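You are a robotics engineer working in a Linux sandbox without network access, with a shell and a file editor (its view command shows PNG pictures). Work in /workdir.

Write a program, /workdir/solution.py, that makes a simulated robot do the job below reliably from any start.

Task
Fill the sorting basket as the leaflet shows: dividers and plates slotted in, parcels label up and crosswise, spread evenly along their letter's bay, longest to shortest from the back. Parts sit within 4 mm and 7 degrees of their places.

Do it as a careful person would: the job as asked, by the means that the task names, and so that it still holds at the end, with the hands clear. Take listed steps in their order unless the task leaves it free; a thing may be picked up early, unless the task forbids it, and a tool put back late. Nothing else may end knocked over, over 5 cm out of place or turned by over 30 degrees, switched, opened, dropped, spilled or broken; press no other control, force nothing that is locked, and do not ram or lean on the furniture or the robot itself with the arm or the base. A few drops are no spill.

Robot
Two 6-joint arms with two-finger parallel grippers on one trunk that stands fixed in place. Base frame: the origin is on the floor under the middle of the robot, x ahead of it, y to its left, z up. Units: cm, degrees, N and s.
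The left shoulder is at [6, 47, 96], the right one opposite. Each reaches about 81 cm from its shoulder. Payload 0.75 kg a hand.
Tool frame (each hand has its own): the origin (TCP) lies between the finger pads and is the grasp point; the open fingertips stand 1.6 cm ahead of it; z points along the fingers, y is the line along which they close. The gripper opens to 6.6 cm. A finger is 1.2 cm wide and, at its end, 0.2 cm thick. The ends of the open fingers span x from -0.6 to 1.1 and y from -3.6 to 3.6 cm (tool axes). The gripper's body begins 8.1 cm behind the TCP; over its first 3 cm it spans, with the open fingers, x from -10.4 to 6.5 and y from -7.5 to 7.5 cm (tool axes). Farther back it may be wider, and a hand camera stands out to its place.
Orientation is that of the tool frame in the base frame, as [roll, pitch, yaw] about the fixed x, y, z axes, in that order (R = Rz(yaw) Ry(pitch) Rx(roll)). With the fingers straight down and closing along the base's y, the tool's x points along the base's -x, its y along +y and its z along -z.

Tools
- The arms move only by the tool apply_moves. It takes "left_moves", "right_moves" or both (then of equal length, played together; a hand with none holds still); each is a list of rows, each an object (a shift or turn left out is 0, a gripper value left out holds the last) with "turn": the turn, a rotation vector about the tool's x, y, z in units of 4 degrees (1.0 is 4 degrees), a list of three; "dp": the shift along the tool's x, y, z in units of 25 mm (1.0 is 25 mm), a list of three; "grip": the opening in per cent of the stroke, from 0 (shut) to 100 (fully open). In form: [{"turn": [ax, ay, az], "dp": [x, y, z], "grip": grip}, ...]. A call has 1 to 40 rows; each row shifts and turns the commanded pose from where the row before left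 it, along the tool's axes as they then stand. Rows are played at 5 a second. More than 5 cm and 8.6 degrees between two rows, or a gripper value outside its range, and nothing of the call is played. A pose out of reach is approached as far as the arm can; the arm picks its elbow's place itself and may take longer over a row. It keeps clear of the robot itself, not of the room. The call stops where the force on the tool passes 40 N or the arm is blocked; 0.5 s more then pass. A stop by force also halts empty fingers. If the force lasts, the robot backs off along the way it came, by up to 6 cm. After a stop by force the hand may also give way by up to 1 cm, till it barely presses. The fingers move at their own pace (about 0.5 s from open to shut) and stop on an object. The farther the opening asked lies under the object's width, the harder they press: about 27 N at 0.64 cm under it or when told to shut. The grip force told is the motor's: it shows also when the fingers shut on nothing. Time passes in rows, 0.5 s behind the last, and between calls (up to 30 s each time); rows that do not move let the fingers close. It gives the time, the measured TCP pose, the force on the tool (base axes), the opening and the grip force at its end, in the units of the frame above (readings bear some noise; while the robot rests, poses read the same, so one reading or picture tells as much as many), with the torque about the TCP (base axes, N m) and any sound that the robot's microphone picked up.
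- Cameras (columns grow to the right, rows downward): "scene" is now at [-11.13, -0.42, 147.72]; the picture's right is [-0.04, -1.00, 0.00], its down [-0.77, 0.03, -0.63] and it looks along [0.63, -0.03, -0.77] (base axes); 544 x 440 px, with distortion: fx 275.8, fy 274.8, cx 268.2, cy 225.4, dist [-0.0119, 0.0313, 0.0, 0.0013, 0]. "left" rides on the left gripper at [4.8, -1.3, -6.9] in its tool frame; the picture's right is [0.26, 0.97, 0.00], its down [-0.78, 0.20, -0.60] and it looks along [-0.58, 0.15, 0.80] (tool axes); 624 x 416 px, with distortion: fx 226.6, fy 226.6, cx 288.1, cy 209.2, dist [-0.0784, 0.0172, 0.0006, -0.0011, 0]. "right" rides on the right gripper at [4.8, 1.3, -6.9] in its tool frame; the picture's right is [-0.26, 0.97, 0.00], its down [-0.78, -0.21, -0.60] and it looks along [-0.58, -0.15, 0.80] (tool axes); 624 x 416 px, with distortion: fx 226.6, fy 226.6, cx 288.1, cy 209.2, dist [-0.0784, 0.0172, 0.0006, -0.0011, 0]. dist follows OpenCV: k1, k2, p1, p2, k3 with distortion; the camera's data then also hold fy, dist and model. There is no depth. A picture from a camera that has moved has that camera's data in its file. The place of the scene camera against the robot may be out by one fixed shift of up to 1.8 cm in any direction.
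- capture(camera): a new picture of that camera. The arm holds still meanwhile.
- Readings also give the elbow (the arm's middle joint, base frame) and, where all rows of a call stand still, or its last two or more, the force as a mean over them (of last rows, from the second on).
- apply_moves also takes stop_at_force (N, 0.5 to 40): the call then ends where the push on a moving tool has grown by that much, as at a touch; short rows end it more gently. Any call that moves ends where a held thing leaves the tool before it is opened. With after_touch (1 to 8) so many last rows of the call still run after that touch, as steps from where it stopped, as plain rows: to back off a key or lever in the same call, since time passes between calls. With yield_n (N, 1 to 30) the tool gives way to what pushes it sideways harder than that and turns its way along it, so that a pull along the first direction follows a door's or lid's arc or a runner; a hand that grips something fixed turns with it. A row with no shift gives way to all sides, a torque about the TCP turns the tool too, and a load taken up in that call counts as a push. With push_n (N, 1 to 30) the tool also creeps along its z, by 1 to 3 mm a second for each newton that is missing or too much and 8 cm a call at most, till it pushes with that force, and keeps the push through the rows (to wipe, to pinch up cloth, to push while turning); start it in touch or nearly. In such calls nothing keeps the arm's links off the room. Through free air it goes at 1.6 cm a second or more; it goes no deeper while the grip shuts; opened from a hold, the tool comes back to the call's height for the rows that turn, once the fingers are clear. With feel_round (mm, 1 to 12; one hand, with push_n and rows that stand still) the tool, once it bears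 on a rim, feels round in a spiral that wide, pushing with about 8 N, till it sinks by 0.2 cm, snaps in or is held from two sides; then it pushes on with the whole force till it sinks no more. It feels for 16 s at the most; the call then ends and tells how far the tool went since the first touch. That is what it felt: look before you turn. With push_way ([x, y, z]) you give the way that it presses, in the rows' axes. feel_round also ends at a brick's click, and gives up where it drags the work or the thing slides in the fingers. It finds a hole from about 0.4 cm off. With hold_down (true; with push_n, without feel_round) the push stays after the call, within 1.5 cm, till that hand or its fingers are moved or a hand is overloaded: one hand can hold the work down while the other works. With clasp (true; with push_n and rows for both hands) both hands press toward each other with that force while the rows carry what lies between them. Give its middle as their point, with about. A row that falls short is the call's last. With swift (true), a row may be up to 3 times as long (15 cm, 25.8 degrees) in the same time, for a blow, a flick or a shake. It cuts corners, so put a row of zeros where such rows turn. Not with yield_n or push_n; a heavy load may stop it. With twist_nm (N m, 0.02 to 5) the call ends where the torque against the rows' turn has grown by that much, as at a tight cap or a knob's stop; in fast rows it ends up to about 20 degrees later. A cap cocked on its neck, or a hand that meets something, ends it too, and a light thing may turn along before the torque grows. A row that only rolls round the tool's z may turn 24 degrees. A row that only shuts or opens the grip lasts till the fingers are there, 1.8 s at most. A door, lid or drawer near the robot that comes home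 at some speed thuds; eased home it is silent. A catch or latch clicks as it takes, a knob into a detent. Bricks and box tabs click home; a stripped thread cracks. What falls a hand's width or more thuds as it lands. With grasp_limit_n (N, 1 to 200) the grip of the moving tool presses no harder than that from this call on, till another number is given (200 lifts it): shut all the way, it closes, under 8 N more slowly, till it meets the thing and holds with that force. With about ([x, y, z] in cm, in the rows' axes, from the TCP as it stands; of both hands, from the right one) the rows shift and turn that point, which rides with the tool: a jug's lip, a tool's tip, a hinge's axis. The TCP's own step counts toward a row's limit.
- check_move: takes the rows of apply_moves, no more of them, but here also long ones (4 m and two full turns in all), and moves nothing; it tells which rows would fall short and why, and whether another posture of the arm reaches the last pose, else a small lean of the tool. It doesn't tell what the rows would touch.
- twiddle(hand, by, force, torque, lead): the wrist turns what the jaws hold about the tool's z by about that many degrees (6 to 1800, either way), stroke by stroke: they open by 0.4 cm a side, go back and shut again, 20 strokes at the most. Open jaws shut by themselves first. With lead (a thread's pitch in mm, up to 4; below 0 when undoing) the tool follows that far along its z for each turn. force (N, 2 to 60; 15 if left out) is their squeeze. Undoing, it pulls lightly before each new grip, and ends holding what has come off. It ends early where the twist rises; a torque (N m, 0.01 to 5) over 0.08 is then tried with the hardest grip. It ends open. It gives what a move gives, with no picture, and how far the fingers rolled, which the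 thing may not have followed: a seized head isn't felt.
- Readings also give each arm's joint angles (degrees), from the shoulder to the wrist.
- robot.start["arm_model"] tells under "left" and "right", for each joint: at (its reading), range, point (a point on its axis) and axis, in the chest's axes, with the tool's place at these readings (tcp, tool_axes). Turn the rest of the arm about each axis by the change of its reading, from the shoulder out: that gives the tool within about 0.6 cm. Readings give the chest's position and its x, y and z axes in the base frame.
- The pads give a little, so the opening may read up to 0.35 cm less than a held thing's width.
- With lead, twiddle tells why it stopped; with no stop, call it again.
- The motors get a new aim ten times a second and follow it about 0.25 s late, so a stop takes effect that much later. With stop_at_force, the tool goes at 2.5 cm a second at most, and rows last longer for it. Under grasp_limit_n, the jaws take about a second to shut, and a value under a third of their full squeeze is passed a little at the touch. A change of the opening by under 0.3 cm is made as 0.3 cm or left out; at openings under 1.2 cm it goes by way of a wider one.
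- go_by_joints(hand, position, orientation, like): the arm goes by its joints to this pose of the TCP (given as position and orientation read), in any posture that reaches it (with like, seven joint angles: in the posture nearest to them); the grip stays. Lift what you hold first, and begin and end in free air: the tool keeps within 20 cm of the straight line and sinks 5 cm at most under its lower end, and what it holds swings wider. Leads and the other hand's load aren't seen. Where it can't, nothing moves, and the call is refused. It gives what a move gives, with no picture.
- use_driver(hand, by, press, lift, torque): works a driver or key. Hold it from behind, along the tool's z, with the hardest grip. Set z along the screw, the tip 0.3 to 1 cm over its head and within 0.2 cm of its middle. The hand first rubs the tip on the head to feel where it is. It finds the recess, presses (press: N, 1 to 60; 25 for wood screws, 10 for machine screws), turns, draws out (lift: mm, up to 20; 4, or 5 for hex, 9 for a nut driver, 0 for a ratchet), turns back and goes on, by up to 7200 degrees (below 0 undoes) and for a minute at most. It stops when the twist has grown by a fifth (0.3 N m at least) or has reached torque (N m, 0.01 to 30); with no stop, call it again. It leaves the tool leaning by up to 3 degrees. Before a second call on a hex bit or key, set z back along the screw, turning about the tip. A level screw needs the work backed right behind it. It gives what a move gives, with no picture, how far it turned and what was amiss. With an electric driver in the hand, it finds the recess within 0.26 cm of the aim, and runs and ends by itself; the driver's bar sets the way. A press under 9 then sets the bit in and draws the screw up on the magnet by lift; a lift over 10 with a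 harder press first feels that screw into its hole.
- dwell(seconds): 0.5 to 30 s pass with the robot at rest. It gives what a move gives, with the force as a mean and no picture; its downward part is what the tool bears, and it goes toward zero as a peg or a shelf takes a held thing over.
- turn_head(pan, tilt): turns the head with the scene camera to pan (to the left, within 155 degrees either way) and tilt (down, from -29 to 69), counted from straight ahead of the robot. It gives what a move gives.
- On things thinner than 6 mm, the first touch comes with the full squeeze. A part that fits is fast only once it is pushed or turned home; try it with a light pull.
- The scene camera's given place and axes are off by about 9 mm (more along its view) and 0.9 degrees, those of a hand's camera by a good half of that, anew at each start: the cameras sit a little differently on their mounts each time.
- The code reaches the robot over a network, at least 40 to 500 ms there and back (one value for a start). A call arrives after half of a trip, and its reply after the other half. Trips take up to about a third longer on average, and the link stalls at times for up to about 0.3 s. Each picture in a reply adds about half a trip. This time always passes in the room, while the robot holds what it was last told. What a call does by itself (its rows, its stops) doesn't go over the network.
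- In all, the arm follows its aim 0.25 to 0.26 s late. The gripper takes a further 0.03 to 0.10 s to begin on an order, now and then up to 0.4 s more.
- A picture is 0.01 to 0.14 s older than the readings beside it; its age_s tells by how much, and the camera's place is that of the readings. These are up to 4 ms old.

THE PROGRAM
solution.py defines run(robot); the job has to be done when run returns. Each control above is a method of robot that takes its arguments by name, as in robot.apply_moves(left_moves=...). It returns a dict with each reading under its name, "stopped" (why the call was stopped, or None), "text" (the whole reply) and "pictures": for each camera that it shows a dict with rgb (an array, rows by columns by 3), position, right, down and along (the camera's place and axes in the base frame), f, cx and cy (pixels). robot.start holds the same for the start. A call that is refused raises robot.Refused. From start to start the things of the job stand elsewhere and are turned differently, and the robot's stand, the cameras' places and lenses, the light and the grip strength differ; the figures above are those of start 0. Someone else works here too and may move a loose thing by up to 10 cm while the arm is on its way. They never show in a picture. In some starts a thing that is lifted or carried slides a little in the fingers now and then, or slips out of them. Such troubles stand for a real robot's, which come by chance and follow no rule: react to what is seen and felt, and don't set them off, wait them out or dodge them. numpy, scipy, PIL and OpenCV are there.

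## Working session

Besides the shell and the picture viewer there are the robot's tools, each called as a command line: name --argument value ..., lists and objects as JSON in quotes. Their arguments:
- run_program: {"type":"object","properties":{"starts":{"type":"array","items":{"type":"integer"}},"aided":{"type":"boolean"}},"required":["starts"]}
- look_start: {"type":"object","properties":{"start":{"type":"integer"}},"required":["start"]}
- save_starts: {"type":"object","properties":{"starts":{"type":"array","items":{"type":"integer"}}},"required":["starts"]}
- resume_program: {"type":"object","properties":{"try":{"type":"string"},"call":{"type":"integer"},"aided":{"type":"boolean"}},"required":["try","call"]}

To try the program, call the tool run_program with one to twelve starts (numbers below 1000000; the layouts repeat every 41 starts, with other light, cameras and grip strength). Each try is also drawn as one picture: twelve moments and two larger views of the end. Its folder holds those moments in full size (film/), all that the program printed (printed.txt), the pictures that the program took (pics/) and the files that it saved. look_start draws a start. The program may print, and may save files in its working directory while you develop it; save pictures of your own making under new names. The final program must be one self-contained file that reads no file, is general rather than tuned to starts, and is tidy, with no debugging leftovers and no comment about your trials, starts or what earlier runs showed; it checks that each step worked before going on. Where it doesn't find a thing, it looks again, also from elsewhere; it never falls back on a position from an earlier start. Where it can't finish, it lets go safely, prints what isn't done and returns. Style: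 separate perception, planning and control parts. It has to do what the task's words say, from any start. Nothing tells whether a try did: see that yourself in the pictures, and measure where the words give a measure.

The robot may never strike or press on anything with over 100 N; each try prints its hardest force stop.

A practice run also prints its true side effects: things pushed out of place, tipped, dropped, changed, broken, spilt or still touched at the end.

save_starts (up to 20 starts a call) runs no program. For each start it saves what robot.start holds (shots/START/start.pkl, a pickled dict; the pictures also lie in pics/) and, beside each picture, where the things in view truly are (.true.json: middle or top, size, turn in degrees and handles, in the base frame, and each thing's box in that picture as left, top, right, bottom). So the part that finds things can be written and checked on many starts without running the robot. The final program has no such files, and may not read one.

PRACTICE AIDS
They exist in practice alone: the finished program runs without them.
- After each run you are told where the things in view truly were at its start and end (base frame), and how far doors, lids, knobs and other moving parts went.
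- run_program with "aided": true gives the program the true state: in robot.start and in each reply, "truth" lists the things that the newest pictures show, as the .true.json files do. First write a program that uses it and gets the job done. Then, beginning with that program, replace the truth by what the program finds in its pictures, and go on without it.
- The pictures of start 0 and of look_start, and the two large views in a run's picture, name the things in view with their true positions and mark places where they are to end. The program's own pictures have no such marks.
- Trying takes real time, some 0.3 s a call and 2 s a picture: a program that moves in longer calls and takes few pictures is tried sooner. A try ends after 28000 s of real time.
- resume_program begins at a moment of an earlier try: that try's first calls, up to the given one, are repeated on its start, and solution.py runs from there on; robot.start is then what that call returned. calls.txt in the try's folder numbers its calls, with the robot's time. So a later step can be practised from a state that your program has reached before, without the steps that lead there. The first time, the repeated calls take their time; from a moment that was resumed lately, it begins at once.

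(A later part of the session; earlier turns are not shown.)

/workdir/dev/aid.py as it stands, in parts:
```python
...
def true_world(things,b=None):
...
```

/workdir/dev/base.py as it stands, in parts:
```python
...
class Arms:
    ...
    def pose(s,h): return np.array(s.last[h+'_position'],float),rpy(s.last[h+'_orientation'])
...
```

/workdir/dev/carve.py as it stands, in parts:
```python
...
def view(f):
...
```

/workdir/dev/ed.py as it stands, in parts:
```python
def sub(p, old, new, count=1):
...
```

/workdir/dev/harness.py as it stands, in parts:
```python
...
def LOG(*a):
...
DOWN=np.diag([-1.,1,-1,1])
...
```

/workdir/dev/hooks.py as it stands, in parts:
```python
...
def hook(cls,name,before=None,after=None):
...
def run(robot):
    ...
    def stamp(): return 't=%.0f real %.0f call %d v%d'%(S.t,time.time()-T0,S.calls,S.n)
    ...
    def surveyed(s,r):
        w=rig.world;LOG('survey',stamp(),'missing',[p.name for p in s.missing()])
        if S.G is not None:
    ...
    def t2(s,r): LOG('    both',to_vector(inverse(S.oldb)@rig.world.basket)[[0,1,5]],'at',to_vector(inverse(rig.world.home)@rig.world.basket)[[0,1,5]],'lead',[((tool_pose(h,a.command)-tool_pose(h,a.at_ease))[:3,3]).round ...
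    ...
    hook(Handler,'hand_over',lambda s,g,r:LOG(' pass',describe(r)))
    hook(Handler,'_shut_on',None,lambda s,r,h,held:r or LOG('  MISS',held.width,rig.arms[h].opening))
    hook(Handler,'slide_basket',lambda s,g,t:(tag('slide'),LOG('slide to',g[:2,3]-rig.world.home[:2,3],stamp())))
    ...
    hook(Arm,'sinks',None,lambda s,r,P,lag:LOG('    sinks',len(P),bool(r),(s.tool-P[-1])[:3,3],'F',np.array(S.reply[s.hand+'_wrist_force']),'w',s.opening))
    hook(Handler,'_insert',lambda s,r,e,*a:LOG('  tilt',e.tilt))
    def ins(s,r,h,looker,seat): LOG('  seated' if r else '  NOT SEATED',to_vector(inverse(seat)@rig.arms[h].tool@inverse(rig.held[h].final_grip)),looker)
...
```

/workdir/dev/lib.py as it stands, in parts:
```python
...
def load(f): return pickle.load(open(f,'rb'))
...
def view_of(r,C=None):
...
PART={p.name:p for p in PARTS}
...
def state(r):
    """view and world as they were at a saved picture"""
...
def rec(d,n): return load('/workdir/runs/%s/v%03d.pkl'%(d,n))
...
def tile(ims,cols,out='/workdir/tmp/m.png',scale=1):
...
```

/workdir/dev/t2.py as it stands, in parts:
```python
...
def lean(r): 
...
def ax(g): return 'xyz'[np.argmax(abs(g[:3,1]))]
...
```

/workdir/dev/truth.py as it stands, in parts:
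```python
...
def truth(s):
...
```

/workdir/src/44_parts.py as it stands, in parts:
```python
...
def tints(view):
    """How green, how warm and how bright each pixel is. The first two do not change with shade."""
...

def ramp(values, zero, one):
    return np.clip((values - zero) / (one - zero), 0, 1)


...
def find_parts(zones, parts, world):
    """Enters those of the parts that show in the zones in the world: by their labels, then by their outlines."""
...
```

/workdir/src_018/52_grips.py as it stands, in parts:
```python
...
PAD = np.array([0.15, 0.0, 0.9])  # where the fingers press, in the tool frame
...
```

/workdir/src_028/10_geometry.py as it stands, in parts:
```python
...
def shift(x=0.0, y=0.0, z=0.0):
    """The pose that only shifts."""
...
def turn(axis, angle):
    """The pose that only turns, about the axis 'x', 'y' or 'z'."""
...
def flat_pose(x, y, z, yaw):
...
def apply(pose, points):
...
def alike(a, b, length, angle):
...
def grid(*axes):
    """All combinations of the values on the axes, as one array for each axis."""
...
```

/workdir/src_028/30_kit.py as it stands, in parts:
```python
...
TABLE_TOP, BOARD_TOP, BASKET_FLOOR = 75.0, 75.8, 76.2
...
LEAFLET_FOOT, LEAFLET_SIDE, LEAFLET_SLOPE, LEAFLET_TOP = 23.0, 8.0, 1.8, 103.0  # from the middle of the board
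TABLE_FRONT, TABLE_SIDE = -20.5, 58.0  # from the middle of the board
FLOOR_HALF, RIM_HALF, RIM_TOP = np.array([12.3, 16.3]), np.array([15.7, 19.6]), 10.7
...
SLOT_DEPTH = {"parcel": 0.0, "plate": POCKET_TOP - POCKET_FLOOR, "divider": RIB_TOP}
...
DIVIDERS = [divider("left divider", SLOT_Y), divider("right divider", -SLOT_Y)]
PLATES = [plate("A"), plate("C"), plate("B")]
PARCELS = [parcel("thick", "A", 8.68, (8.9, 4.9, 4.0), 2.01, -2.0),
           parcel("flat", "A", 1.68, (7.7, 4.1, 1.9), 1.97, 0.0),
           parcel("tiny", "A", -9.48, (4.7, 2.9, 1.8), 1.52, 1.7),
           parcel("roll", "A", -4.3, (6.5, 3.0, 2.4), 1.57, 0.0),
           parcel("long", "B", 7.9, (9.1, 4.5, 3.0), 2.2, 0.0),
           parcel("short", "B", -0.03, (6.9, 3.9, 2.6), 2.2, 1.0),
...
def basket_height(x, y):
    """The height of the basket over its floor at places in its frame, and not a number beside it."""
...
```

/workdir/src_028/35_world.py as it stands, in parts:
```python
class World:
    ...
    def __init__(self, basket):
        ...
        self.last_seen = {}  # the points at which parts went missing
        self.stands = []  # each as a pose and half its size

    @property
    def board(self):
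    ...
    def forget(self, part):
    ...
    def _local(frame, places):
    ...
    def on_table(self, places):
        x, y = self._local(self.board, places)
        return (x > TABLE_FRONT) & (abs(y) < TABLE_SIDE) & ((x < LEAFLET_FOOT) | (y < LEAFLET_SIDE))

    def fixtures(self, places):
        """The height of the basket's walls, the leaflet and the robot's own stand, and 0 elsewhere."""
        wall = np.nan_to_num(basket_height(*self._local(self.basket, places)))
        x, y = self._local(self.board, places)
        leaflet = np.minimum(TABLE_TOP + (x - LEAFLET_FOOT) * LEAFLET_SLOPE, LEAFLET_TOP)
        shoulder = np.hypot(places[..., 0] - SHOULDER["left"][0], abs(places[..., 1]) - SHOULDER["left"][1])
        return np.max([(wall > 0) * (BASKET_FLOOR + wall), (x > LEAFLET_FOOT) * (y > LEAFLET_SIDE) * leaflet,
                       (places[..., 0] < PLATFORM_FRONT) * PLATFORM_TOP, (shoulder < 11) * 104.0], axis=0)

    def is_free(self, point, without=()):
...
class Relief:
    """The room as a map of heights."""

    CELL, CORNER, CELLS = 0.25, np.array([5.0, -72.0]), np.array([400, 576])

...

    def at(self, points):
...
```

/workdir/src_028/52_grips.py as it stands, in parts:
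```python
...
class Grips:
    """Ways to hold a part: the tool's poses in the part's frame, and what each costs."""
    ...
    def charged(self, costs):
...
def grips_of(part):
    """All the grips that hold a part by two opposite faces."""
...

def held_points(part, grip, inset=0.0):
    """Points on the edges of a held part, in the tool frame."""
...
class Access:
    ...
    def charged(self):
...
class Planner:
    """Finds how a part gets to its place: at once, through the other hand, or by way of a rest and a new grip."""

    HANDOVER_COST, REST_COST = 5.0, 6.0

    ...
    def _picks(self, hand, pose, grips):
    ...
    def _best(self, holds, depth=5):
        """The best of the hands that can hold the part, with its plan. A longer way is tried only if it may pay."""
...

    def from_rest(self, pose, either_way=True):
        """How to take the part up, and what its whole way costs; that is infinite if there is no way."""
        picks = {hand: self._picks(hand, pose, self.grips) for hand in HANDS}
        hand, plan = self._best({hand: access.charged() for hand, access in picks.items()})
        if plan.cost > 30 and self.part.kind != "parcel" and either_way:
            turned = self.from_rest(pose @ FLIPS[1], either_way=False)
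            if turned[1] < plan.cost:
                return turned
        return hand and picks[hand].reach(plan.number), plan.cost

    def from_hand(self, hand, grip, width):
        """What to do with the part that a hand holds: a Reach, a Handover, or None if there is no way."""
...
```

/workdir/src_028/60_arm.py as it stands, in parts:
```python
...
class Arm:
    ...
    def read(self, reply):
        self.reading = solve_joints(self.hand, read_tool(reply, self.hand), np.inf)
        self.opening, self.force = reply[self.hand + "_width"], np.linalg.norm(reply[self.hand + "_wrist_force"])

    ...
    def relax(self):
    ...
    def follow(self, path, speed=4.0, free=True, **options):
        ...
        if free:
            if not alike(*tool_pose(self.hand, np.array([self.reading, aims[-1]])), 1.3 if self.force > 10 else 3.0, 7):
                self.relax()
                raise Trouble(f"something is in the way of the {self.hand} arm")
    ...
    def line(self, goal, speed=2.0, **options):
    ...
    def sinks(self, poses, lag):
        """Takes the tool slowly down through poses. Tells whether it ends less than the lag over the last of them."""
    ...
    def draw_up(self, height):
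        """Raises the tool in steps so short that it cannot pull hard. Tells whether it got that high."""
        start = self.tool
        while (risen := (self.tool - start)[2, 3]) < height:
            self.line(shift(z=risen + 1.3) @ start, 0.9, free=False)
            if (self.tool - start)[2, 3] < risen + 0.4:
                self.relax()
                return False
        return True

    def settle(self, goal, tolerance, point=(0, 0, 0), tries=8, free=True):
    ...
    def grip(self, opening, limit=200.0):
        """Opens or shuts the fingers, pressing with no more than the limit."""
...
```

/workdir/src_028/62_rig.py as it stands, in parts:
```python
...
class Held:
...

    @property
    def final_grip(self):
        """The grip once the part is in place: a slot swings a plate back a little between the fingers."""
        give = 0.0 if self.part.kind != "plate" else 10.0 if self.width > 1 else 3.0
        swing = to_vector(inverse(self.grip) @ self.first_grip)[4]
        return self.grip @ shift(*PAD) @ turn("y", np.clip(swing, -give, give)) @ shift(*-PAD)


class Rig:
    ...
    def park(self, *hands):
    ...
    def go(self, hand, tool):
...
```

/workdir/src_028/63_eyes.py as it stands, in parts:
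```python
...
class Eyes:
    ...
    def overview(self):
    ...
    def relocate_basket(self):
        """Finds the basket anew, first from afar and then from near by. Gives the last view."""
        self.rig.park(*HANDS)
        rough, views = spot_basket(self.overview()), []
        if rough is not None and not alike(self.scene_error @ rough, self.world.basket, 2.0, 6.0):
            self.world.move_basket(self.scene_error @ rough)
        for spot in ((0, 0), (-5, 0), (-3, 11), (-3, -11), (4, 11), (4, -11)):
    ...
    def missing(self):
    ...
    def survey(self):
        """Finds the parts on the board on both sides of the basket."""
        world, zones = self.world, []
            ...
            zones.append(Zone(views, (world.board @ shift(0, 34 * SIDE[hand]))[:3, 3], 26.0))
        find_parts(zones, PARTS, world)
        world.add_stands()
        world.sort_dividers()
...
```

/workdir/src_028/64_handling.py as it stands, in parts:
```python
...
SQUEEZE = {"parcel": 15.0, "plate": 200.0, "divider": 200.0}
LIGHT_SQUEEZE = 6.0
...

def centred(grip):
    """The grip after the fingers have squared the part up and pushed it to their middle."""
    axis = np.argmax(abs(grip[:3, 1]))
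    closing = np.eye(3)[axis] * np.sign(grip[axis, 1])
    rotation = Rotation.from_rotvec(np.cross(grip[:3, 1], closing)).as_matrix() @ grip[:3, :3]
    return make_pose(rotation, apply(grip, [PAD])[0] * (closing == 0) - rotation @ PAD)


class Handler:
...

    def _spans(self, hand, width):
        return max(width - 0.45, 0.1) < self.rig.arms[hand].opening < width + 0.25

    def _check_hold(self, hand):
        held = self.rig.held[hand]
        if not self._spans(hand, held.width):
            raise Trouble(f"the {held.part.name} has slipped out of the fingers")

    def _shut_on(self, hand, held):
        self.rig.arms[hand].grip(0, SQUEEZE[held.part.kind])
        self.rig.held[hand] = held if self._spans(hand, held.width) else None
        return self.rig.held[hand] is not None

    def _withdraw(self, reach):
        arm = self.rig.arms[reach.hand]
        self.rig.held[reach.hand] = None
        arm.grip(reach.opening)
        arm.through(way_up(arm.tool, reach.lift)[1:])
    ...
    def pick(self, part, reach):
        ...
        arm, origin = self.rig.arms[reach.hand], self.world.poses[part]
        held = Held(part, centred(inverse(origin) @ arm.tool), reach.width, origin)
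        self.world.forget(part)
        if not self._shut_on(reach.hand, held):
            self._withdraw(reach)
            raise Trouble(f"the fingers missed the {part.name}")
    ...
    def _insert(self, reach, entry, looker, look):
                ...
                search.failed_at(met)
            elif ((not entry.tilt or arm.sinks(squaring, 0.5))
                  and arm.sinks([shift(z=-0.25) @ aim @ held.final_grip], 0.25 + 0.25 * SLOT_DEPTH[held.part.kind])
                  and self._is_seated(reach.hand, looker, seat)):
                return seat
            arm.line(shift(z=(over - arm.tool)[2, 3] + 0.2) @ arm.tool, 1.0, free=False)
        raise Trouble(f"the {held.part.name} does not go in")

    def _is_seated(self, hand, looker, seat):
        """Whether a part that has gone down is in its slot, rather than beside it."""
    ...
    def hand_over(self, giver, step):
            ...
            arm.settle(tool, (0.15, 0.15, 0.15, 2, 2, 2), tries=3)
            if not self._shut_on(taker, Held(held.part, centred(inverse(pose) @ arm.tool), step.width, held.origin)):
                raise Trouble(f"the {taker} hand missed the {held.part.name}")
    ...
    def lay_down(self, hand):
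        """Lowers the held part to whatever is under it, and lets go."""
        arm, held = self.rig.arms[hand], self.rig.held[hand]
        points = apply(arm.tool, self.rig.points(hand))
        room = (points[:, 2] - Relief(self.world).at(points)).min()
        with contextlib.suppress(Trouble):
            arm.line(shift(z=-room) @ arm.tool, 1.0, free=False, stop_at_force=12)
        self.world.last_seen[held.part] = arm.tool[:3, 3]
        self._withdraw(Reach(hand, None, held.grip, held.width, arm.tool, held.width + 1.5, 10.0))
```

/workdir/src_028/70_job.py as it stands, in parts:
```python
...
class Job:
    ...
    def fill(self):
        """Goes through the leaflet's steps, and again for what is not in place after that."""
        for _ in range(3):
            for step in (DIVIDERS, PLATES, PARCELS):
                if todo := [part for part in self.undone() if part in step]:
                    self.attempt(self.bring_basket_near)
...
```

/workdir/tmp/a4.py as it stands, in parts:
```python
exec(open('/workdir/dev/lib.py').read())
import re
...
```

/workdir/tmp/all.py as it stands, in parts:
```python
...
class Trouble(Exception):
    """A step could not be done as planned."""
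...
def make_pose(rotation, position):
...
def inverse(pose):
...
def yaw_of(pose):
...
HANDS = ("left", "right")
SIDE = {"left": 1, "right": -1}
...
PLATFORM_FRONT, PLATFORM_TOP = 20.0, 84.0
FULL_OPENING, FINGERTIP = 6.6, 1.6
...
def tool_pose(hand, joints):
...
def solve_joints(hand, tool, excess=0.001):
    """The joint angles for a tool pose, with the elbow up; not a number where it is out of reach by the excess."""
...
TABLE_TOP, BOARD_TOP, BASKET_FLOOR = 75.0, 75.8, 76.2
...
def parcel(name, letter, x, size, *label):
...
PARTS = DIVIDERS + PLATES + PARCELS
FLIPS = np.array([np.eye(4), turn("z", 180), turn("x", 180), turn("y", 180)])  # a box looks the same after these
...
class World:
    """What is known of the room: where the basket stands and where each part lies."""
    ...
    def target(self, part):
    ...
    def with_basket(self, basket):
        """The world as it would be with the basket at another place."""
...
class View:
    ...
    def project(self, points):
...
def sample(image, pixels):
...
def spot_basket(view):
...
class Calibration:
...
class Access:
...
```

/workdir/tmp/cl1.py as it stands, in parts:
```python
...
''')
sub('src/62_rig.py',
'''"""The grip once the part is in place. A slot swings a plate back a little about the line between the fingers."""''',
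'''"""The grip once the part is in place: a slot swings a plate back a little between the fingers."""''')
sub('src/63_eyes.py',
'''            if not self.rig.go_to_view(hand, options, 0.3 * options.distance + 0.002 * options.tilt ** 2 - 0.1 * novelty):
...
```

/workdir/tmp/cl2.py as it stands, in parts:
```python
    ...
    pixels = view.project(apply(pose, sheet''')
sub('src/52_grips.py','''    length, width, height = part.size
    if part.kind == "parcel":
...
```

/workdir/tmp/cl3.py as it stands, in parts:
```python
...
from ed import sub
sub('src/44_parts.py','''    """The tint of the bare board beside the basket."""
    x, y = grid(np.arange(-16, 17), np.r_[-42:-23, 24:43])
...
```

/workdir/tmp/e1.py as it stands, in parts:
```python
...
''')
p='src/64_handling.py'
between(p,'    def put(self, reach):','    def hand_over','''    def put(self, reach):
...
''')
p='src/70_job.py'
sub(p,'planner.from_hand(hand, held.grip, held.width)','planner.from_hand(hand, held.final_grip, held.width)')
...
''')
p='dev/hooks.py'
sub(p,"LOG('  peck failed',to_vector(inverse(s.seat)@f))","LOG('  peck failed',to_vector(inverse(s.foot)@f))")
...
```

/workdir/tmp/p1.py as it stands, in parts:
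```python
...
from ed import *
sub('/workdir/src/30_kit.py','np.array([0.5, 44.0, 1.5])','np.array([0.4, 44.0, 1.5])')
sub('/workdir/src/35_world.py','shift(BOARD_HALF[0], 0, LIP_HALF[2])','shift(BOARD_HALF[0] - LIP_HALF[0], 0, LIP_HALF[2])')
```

```bash
cd /workdir && cat > tmp/cl4.py <<'EOF'
import sys
sys.path.insert(0,'dev')
from ed import sub
# wall
sub('src/30_kit.py','TABLE_FRONT, TABLE_SIDE = -20.5, 58.0  # from the middle of the board',
    'TABLE_FRONT, TABLE_SIDE, RIGHT_WALL = -20.5, 58.0, -68.5  # from the middle of the board')
sub('src/35_world.py','''        """The height of the basket's walls, the leaflet and the robot's own stand, and 0 elsewhere."""
        wall = np.nan_to_num(basket_height(*self._local(self.basket, places)))
''','''        """The height of the basket's sides, the leaflet, the robot's own stand and the room's wall, and 0 elsewhere."""
        side = np.nan_to_num(basket_height(*self._local(self.basket, places)))
''')
sub('src/35_world.py','''        return np.max([(wall > 0) * (BASKET_FLOOR + wall), (x > LEAFLET_FOOT) * (y > LEAFLET_SIDE) * leaflet,
                       (places[..., 0] < PLATFORM_FRONT) * PLATFORM_TOP, (shoulder < 11) * 104.0], axis=0)
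''','''        return np.max([(side > 0) * (BASKET_FLOOR + side), (x > LEAFLET_FOOT) * (y > LEAFLET_SIDE) * leaflet,
                       (places[..., 0] < PLATFORM_FRONT) * PLATFORM_TOP, (shoulder < 11) * 104.0,
                       (y < RIGHT_WALL) * 250.0], axis=0)
''')
sub('src/35_world.py','np.array([5.0, -72.0]), np.array([400, 576])','np.array([5.0, -84.0]), np.array([360, 624])')
# force as a vector, giving way
sub('src/60_arm.py','np.linalg.norm(reply[self.hand + "_wrist_force"])','np.array(reply[self.hand + "_wrist_force"])')
sub('src/60_arm.py','''            if not alike(*tool_pose(self.hand, np.array([self.reading, aims[-1]])), 1.3 if self.force > 10 else 3.0, 7):
''','''            lag = 1.3 if np.linalg.norm(self.force) > 10 else 3.0
            if not alike(*tool_pose(self.hand, np.array([self.reading, aims[-1]])), lag, 7):
''')
sub('src/60_arm.py','''        """Raises the tool in steps so short that it cannot pull hard. Tells whether it got that high."""
        start = self.tool
        while (risen := (self.tool - start)[2, 3]) < height:
            self.line(shift(z=risen + 1.3) @ start, 0.9, free=False)
            if (self.tool - start)[2, 3] < risen + 0.4:
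                self.relax()
                return False
        return True
''','''        """Raises the tool in short steps, giving way sideways where it jams. Tells whether it got that high."""
        start, jams = self.tool, 0
        while (risen := (self.tool - start)[2, 3]) < height and jams < 3:
            self.line(shift(z=risen + 1.3) @ start, 0.9, free=False)
            if (self.tool - start)[2, 3] < risen + 0.4:
                start, jams = shift(*0.03 * self.force[:2].clip(-12, 12)) @ start, jams + 1
                self.relax()
        return jams < 3
''')
# last push
sub('src/64_handling.py','''            elif ((not entry.tilt or arm.sinks(squaring, 0.5))
                  and arm.sinks([shift(z=-0.25) @ aim @ held.final_grip], 0.25 + 0.25 * SLOT_DEPTH[held.part.kind])
                  and self._is_seated(reach.hand, looker, seat)):
                return seat
''','''            elif ((not entry.tilt or arm.sinks(squaring, 0.5)) and self._push_home(reach.hand, aim)
                  and self._is_seated(reach.hand, looker, seat)):
                return seat
            if held.pivots:
                arm.grip(0)
''')
sub('src/64_handling.py','''    def _is_seated(self, hand''','''    def _push_home(self, hand, slot):
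        """Takes a part that has entered its slot down to the bottom. Tells whether it got there."""
        arm, held = self.rig.arms[hand], self.rig.held[hand]
        if held.pivots:
            arm.grip(0, LIGHT_SQUEEZE)
        return arm.sinks([shift(z=-0.25) @ slot @ held.final_grip], 0.25 + 0.25 * SLOT_DEPTH[held.part.kind])

    def _is_seated(self, hand''')
sub('src/62_rig.py','''    @property
    def final_grip(self):''','''    @property
    def pivots(self):
        """Whether this is a plate that is held by its edges, so that its slot can swing it upright."""
        return self.part.kind == "plate" and self.width > 1

    @property
    def final_grip(self):''')
sub('src/62_rig.py','''give = 0.0 if self.part.kind != "plate" else 10.0 if self.width > 1 else 3.0''','''give = 10.0 if self.pivots else 3.0 if self.part.kind == "plate" else 0.0''')
# lay down over the board
sub('src/64_handling.py','''        """Lowers the held part to whatever is under it, and lets go."""
        arm, held = self.rig.arms[hand], self.rig.held[hand]
        points = apply(arm.tool, self.rig.points(hand))
        room = (points[:, 2] - Relief(self.world).at(points)).min()
        with contextlib.suppress(Trouble):
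            arm.line(shift(z=-room) @ arm.tool, 1.0, free=False, stop_at_force=12)
''','''        """Lowers the held part, however it is held, to the freest place on the hand's side of the board."""
        arm, held = self.rig.arms[hand], self.rig.held[hand]
        x, y, yaw = grid(range(-12, 1, 3), SIDE[hand] * np.arange(28, 39, 3), (-90, 0, 90))
        tools = self.world.board @ flat_pose(x, y, 24, yaw) @ turn("y", 180)
        points = apply(tools, self.rig.points(hand))
        rooms = (points[..., 2] - Obstacles(self.world).at(points)[..., -2]).min(axis=1) - 0.5
        best = np.argmax(rooms - joint_cost(solve_joints(hand, tools[:, None])))
        self.rig.go(hand, tools[best])
        with contextlib.suppress(Trouble):
            arm.line(shift(z=-rooms[best]) @ tools[best], 1.0, free=False, stop_at_force=12)
''')
sub('src/70_job.py','''        """Goes through the leaflet's steps, and again for what is not in place after that."""
        for _ in range(3):
            for step in (DIVIDERS, PLATES, PARCELS):
''','''        """Goes through the leaflet's steps, with two tries at each, and again for what is not in place after that."""
        for _ in range(3):
            for step, _ in itertools.product((DIVIDERS, PLATES, PARCELS), range(2)):
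''')
EOF
python3 tmp/cl4.py; grep -n -E '.{121,}' src/*.py; grep -n "def flat_pose" -A4 src/10_geometry.py; grep -n "def grid" -A4 src/10_geometry.py; ls tmp/nw_*
```

```text
54:def flat_pose(x, y, z, yaw):
55-    return shift(x, y, z) @ turn("z", yaw)
56-
57-
58-def from_vector(vector):
114:def grid(*axes):
115-    """All combinations of the values on the axes, as one array for each axis."""
116-    return [values.ravel() for values in np.meshgrid(*axes, indexing="ij")]
117-
118-
tmp/nw_10_tiny.pkl
tmp/nw_20_roll.pkl
```

```bash
cd /workdir && cat > tmp/cl5.py <<'EOF'
import sys
sys.path.insert(0,'dev')
from ed import sub
sub('src/52_grips.py','''def held_points(part, grip''','''def askew_grips(parcel, pose):
    """Grips that are turned about the upright, for a parcel to which no hand can stand square."""
    grips = grips_of(parcel)
    number, angle = grid(np.nonzero((abs((pose @ grips.poses)[:, 2, 1]) < 0.1) & (grips.costs < 0.7))[0],
                         (12, -12, 24, -24, 36, -36))
    tools, cosine = pose @ grips.poses[number], np.cos(np.radians(angle))
    pads = shift(*apply(tools, [PAD])[:, 0].T)
    poses = inverse(pose) @ pads @ turn("z", angle) @ inverse(pads) @ tools
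    widths = np.minimum((grips.widths[number] + 2.0 * np.sqrt(1 - cosine ** 2)) / cosine,
                        abs(poses[:, :3, 1]) @ parcel.size)
    return Grips(poses, widths, grips.costs[number] + 0.3 * abs(angle))[widths < FULL_OPENING - 0.8]


def held_points(part, grip''')
sub('src/52_grips.py','''    def from_rest(self, pose, either_way=True):
        """How to take the part up, and what its whole way costs; that is infinite if there is no way."""
        picks = {hand: self._picks(hand, pose, self.grips) for hand in HANDS}
        hand, plan = self._best({hand: access.charged() for hand, access in picks.items()})
        if plan.cost > 30 and self.part.kind != "parcel" and either_way:
            turned = self.from_rest(pose @ FLIPS[1], either_way=False)
            if turned[1] < plan.cost:
                return turned
        return hand and picks[hand].reach(plan.number), plan.cost
''','''    def _take(self, pose, grips):
        picks = {hand: self._picks(hand, pose, grips) for hand in HANDS}
        hand, plan = self._best({hand: access.charged() for hand, access in picks.items()})
        return hand and picks[hand].reach(plan.number), plan.cost

    def from_rest(self, pose):
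        """How to take the part up, and what its whole way costs; that is infinite if there is no way."""
        reach, cost = self._take(pose, self.grips)
        if cost > 30 and self.part.kind != "parcel":
            return min((reach, cost), self._take(pose @ FLIPS[1], self.grips), key=lambda option: option[1])
        return (reach, cost) if reach else self._take(pose, askew_grips(self.part, pose).charged(self.ASKEW_COST))
''')
sub('src/52_grips.py','HANDOVER_COST, REST_COST = 5.0, 6.0','HANDOVER_COST, REST_COST, ASKEW_COST = 5.0, 6.0, 50.0')
EOF
python3 tmp/cl5.py; cat > tmp/a5.py <<'EOF'
exec(open('/workdir/dev/t2.py').read().split('def sim')[0])
def show(w,p):
    for pl in [w.basket]+working_places(w):
        t=w.with_basket(pl);t0=time.time();r,c=Planner(t,p,t.target(p)).from_rest(t.poses[p])
        if r:
            st=Planner(t,p,t.target(p)).from_hand(r.hand,r.grip,r.width)
            print('  ',(pl-w.home)[:2,3],'%.1f'%c,r.hand,ax(r.grip),lean(r),'askew %.0f'%np.degrees(np.arccos(abs(r.grip[:3,1]).max())),'w %.2f open %.2f'%(r.width,r.opening),type(st).__name__,st.pose[:2,3],'%.0fs'%(time.time()-t0),flush=True)
            n[0]+=1
            if n[0]>3: break
for f in sorted(glob.glob('tmp/nw_*.pkl')):
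    home,basket,poses,stands,name=load(f);w=World(home);w.basket=basket;w.poses={PART[k]:v for k,v in poses.items()};w.stands=stands
    print(f,w.poses[PART[name]][:2,3]);n=[0];show(w,PART[name])
v,w=state(rec('028_start45',151));print('45');n=[0];show(w,PART['tiny parcel'])
T,b=truth(31);w=true_world(T.values(),b);p=PART['stubby parcel'];print('31',(inverse(w.board)@w.poses[p])[:3,3],yaw_of(w.poses[p]));n=[0];show(w,p)
EOF
time python3 tmp/a5.py
```

```text
tmp/nw_10_tiny.pkl [70.79 37.86]
tmp/nw_20_roll.pkl [24.24  5.16]
   [-3.2 -4. ] 73.1 left y l10/t7 askew 12 w 3.49 open 4.54 Reach [46. 25.] 5s
   [-1.2 -4. ] 73.5 left y l10/t7 askew 12 w 3.49 open 4.54 Reach [46. 25.] 5s
   [-1.2 -2. ] 79.3 left y l50/t7 askew 36 w 5.16 open 6.60 Reach [46. 25.] 4s
   [ 0. -4.] 73.9 left y l10/t7 askew 12 w 3.49 open 4.54 Reach [46. 25.] 4s
45
   [-13.48  -2.23] 74.1 left y l40/t0 askew 36 w 5.04 open 6.60 Reach [59.66 37.82] 3s
   [-12.97  -2.19] 74.6 left y l30/t0 askew 36 w 5.04 open 6.60 Reach [59.66 37.82] 3s
   [-14.94  -4.21] 73.5 left y l40/t0 askew 36 w 5.04 open 6.60 Reach [59.66 37.82] 4s
   [-14.97  -2.22] 74.1 left y l40/t0 askew 36 w 5.04 open 6.60 Reach [59.66 37.82] 4s
31 [21.7 13.2  0.6] -50.0
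real	1m1.999s
user	1m1.578s
sys	0m0.512s
```

```bash
cd /workdir && cat > tmp/a6.py <<'EOF'
exec(open('/workdir/tmp/a5.py').read().split('for f in sorted')[0])
import json
for s in range(0,40):
    T,b=truth(s)
    L=[t for t in T.values() if 'leaf' in t['name']]
    if L: print(s,np.round(np.array(L[0]['centre'][:2])-b+[1.2,0],1),L[0].get('size'),L[0].get('turn',L[0].get('yaw')),end='; ')
print()
T,b=truth(31);p=PART['stubby parcel']
for side,foot in ((16.5,23),(18,23),(8,25.5),(8,27)):
    LEAFLET_SIDE,LEAFLET_FOOT=side,foot
    w=true_world(T.values(),b)
    for q in PARTS:
        if q is not p: w.poses[q]=w.target(q)
    print(side,foot);n=[0];show(w,p)
EOF
time python3 tmp/a6.py; cat dev/truth.py; ls shots/31 shots/31/pics
```

```text
16.5 23
   [-5.2 -2. ] 82.9 left y l20/t7 askew 36 w 5.53 open 6.60 Reach [46. 40.] 3s
18 23
   [-5.2 -2. ] 82.9 left y l20/t7 askew 36 w 5.53 open 6.60 Reach [46. 40.] 3s
8 25.5
   [-5.2 -2. ] 82.9 left y l20/t7 askew 36 w 5.53 open 6.60 Reach [46. 40.] 3s
8 27
   [-5.2 -2. ] 82.9 left y l20/t7 askew 36 w 5.53 open 6.60 Reach [46. 40.] 3s
   [-5.2  0. ] 82.1 left y l20/t7 askew 36 w 5.53 open 6.60 Reach [46. 40.] 3s
import json,glob,numpy as np
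def truth(s):
    out={}
    for f in sorted(glob.glob(f'shots/{s}/**/*.true.json',recursive=True)):
        for x in json.load(open(f))['things']:
            n=x['name']
            if 'divider' in n: n='divider%d'%round(x['centre'][1])
            out[n]=x
    if 'sorting basket' in out: b=np.array(out['sorting basket']['centre'][:2])
    else: b=np.array(out['blue letter plate']['centre'][:2])-[3.8,-27.5]
    return out,b
shots/31:
pics
start.pkl

shots/31/pics:
000_left.json
000_left.png
000_left.true.json
000_right.json
000_right.png
000_right.true.json
000_scene.json
000_scene.png
000_scene.true.json
real	1m49.315s
user	1m49.035s
sys	0m0.436s
```

```bash
cd /workdir && cat > tmp/a7.py <<'EOF'
exec(open('/workdir/dev/lib.py').read())
ims=[];seen=set()
for d in sorted(glob.glob('/workdir/runs/0[12][0-9]_*'),reverse=True):
    s=int(d.split('start')[1])
    if s in seen or not glob.glob(d+'/v020.pkl'): continue
    R=[load(f) for f in sorted(glob.glob(d+'/v0[0-3]*.pkl'))]
    S=[r for r in R if r.get('tag')=='survey' and r['cam']=='left' and 'home' in r]
    if not S or 'errors' not in S[0]: continue
    seen.add(s);w=World(S[-1]['home']);c=.2
    X,Y=np.meshgrid(np.arange(40,15,-c),np.arange(64,0,-c),indexing='ij')
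    P=apply(w.board,np.column_stack([X.ravel(),Y.ravel(),0*X.ravel()-.8])).reshape(*X.shape,3)
    acc=np.zeros(X.shape+(3,));wt=np.zeros(X.shape)+1e-9
    for r in S:
        v=view_of(r);px=v.project(P);k=(sample(v.free,px)>.99)*(25/np.linalg.norm(P-v.pose[:3,3],axis=-1))**12
        acc+=k[...,None]*np.dstack([sample(v.rgb[...,2-i],px) for i in range(3)]);wt+=k
    im=(acc/wt[...,None]).astype(np.uint8).copy()
    for x in (23,26): cv2.line(im,(0,int((40-x)/c)),(320,int((40-x)/c)),(0,0,255),1)
    for y in (8,16): cv2.line(im,(int((64-y)/c),0),(int((64-y)/c),125),(255,0,0),1)
    cv2.putText(im,'%d'%s,(2,120),0,.5,(0,255,255),1);ims.append(im)
tile(ims,4);print(len(ims))
EOF
time python3 tmp/a7.py
```

```text
33
real	0m3.766s
user	0m2.426s
sys	0m0.391s
```

View /workdir/tmp/m.png

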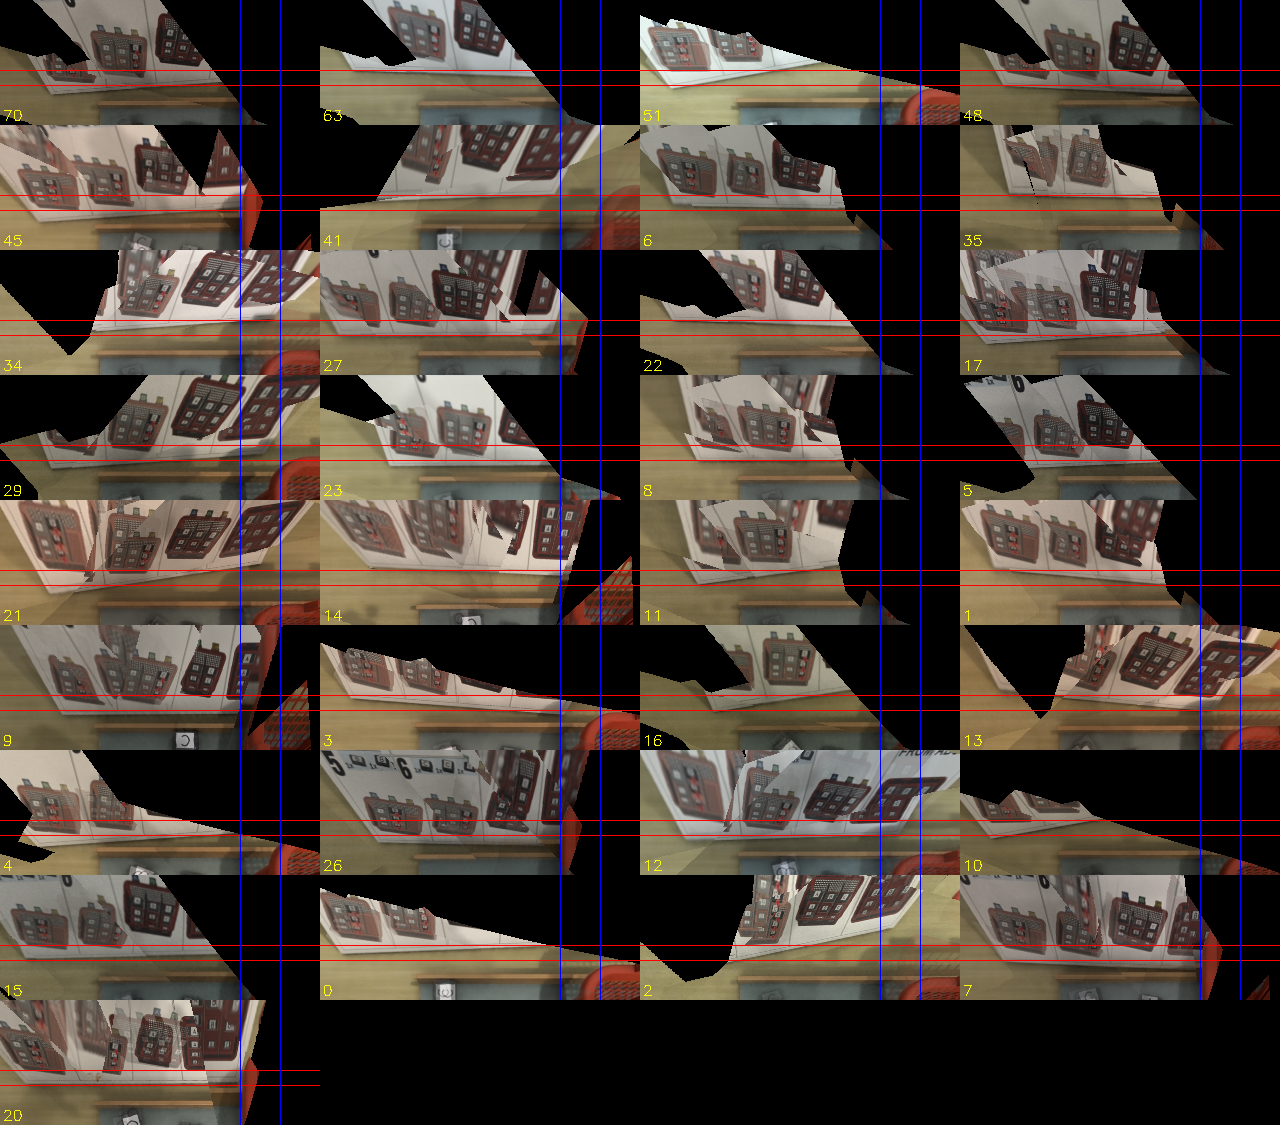

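```bash
cd /workdir && cat > tmp/cl6.py <<'EOF'
import sys
sys.path.insert(0,'dev')
from ed import sub
sub('src/44_parts.py','''def ramp(values, zero, one):''','''def leaflet_side(view, board):
    """How far to the left of the board's middle the leaflet begins to hide the wood of the table, less a margin."""
    x, y, z = grid((35.0,), np.arange(-6, 30, 0.5), (TABLE_TOP - BOARD_TOP,))
    warm = sample(tints(view)[..., 1], view.project(apply(board, np.column_stack([x, y, z]))))
    return max(y[np.argmax(abs(warm - np.median(warm[y < 4])) > 0.2)] - 3.0, LEAFLET_SIDE)


def ramp(values, zero, one):''')
sub('src/35_world.py','''        self.stands = []  # each as a pose and half its size
''','''        self.stands = []  # each as a pose and half its size
        self.leaflet_side = LEAFLET_SIDE
''')
sub('src/35_world.py','(y < LEAFLET_SIDE))','(y < self.leaflet_side))')
sub('src/35_world.py','''(x > LEAFLET_FOOT) * (y > LEAFLET_SIDE) * leaflet,''','''(x > LEAFLET_FOOT) * (y > self.leaflet_side) * leaflet,''')
sub('src/63_eyes.py','''        """Finds the parts on the board on both sides of the basket."""''','''        """Finds the parts on the board on both sides of the basket, and the leaflet behind it."""''')
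sub('src/63_eyes.py','''        find_parts(zones, PARTS, world)
''','''        self.rig.park(*HANDS)
        world.leaflet_side = leaflet_side(self.overview(), inverse(self.scene_error) @ world.board)
        find_parts(zones, PARTS, world)
''')
# askew holds
sub('src/64_handling.py','''def centred(grip):
    """The grip after the fingers have squared the part up and pushed it to their middle."""
    axis = np.argmax(abs(grip[:3, 1]))
    closing = np.eye(3)[axis] * np.sign(grip[axis, 1])
    rotation = Rotation.from_rotvec(np.cross(grip[:3, 1], closing)).as_matrix() @ grip[:3, :3]
    return make_pose(rotation, apply(grip, [PAD])[0] * (closing == 0) - rotation @ PAD)
''','''def centred(part, grip, opening):
    """The grip after the fingers have pushed the part to their middle, and squared it up unless it has stuck askew."""
    axis = np.argmax(abs(grip[:3, 1]))
    closing = np.eye(3)[axis] * np.sign(grip[axis, 1])
    squaring = np.cross(grip[:3, 1], closing) * (opening < part.size[axis] + 0.15)
    rotation = Rotation.from_rotvec(squaring).as_matrix() @ grip[:3, :3]
    return make_pose(rotation, apply(grip, [PAD])[0] * (closing == 0) - rotation @ PAD)
''')
sub('src/64_handling.py','''    def _spans(self, hand, width):
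        return max(width - 0.45, 0.1) < self.rig.arms[hand].opening < width + 0.25

    def _check_hold(self, hand):
        held = self.rig.held[hand]
        if not self._spans(hand, held.width):
            raise Trouble(f"the {held.part.name} has slipped out of the fingers")

    def _shut_on(self, hand, held):
        self.rig.arms[hand].grip(0, SQUEEZE[held.part.kind])
        self.rig.held[hand] = held if self._spans(hand, held.width) else None
        return self.rig.held[hand] is not None
''','''    def _check_hold(self, hand):
        held = self.rig.held[hand]
        if not held.fits(self.rig.arms[hand].opening):
            raise Trouble(f"the {held.part.name} has slipped out of the fingers")

    def _shut_on(self, hand, part, pose, width, origin):
        """Shuts the fingers on a part that is at a pose. Tells whether they hold it."""
        arm = self.rig.arms[hand]
        grip = inverse(pose) @ arm.tool
        arm.grip(0, SQUEEZE[part.kind])
        held = Held(part, centred(part, grip, arm.opening), width, origin)
        self.rig.held[hand] = held if held.fits(arm.opening) else None
        return self.rig.held[hand] is not None
''')
sub('src/64_handling.py','''        held = Held(part, centred(inverse(origin) @ arm.tool), reach.width, origin)
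        self.world.forget(part)
        if not self._shut_on(reach.hand, held):
''','''        self.world.forget(part)
        if not self._shut_on(reach.hand, part, origin, reach.width, origin):
''')
sub('src/64_handling.py','''            if not self._shut_on(taker, Held(held.part, centred(inverse(pose) @ arm.tool), step.width, held.origin)):''',
'''            if not self._shut_on(taker, held.part, pose, step.width, held.origin):''')
sub('src/64_handling.py','if not self._spans(hand, held.width):','if not held.fits(arm.opening):')
sub('src/62_rig.py','''    @property
    def pivots(self):''','''    def fits(self, opening):
        """Whether the fingers stand as far apart as they do on the part, be it squared up or askew."""
        thickness = self.part.size[np.argmax(abs(self.grip[:3, 1]))]
        return max(thickness - 0.45, 0.1) < opening < self.width + 0.25

    @property
    def pivots(self):''')
sub('dev/hooks.py','''lambda s,r,h,held:r or LOG('  MISS',held.width,rig.arms[h].opening))''','''lambda s,r,h,p,q,w,o:(not r or abs(w-rig.arms[h].opening)>.3) and LOG('  SHUT' if r else '  MISS',w,rig.arms[h].opening))''')
sub('dev/hooks.py',"""'missing',[p.name for p in s.missing()])""","""'missing',[p.name for p in s.missing()],'leaflet',w.leaflet_side)""")
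sub('dev/hooks.py',"""    hook(Handler,'_insert',""","""    hook(Arm,'draw_up',lambda s,h:setattr(S,'c0',S.calls),lambda s,r,h:(S.calls-S.c0>h/1.0+1.5 or not r) and LOG('  DRAW_UP',r,S.calls-S.c0,'calls'))
    hook(Handler,'lay_down',lambda s,h:LOG(' LAY DOWN',stamp()))
    hook(Handler,'_insert',""")
EOF
python3 tmp/cl6.py; grep -n "_spans\|centred(" src/*.py dev/*.py; grep -n -E '.{121,}' src/*.py
cat > tmp/a8.py <<'EOF'
exec(open('/workdir/dev/lib.py').read())
ims=[];seen=set()
for d in sorted(glob.glob('/workdir/runs/0[12][0-9]_*'),reverse=True):
    s=int(d.split('start')[1]);F=sorted(glob.glob(d+'/v*.pkl'))
    if s%41 in seen or len(F)<30 or d[14:17]<'016': continue
    r=load(F[-1])
    if r['cam']!='scene' or 'home' not in r: continue
    v,w=state(r);rough=spot_basket(v)
    if rough is None: continue
    seen.add(s%41);b=rough@inverse(w.basket)@w.board;side=leaflet_side(v,b)
    im=v.rgb[...,::-1].copy();c=np.round(v.project(apply(b,[(30,14,3)]))[0]).astype(int)
    im=cv2.resize(im[c[1]-25:c[1]+25,c[0]-40:c[0]+40],None,fx=3,fy=3,interpolation=cv2.INTER_CUBIC)
    p=(v.project(apply(b,[(23,side,-.8),(23+20/1.8,side,19.2)]))-c+[40.5,25.5])*3
    cv2.line(im,*map(tuple,np.round(p).astype(int)),(0,0,255),1)
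    cv2.putText(im,'%d: %.1f'%(s,side),(2,140),0,.5,(0,255,255),1);ims.append(im)
tile(ims,5);print(len(ims))
EOF
python3 tmp/a8.py
```

```text
src/64_handling.py:10:def centred(part, grip, opening):
src/64_handling.py:36:        held = Held(part, centred(part, grip, arm.opening), width, origin)
27
```

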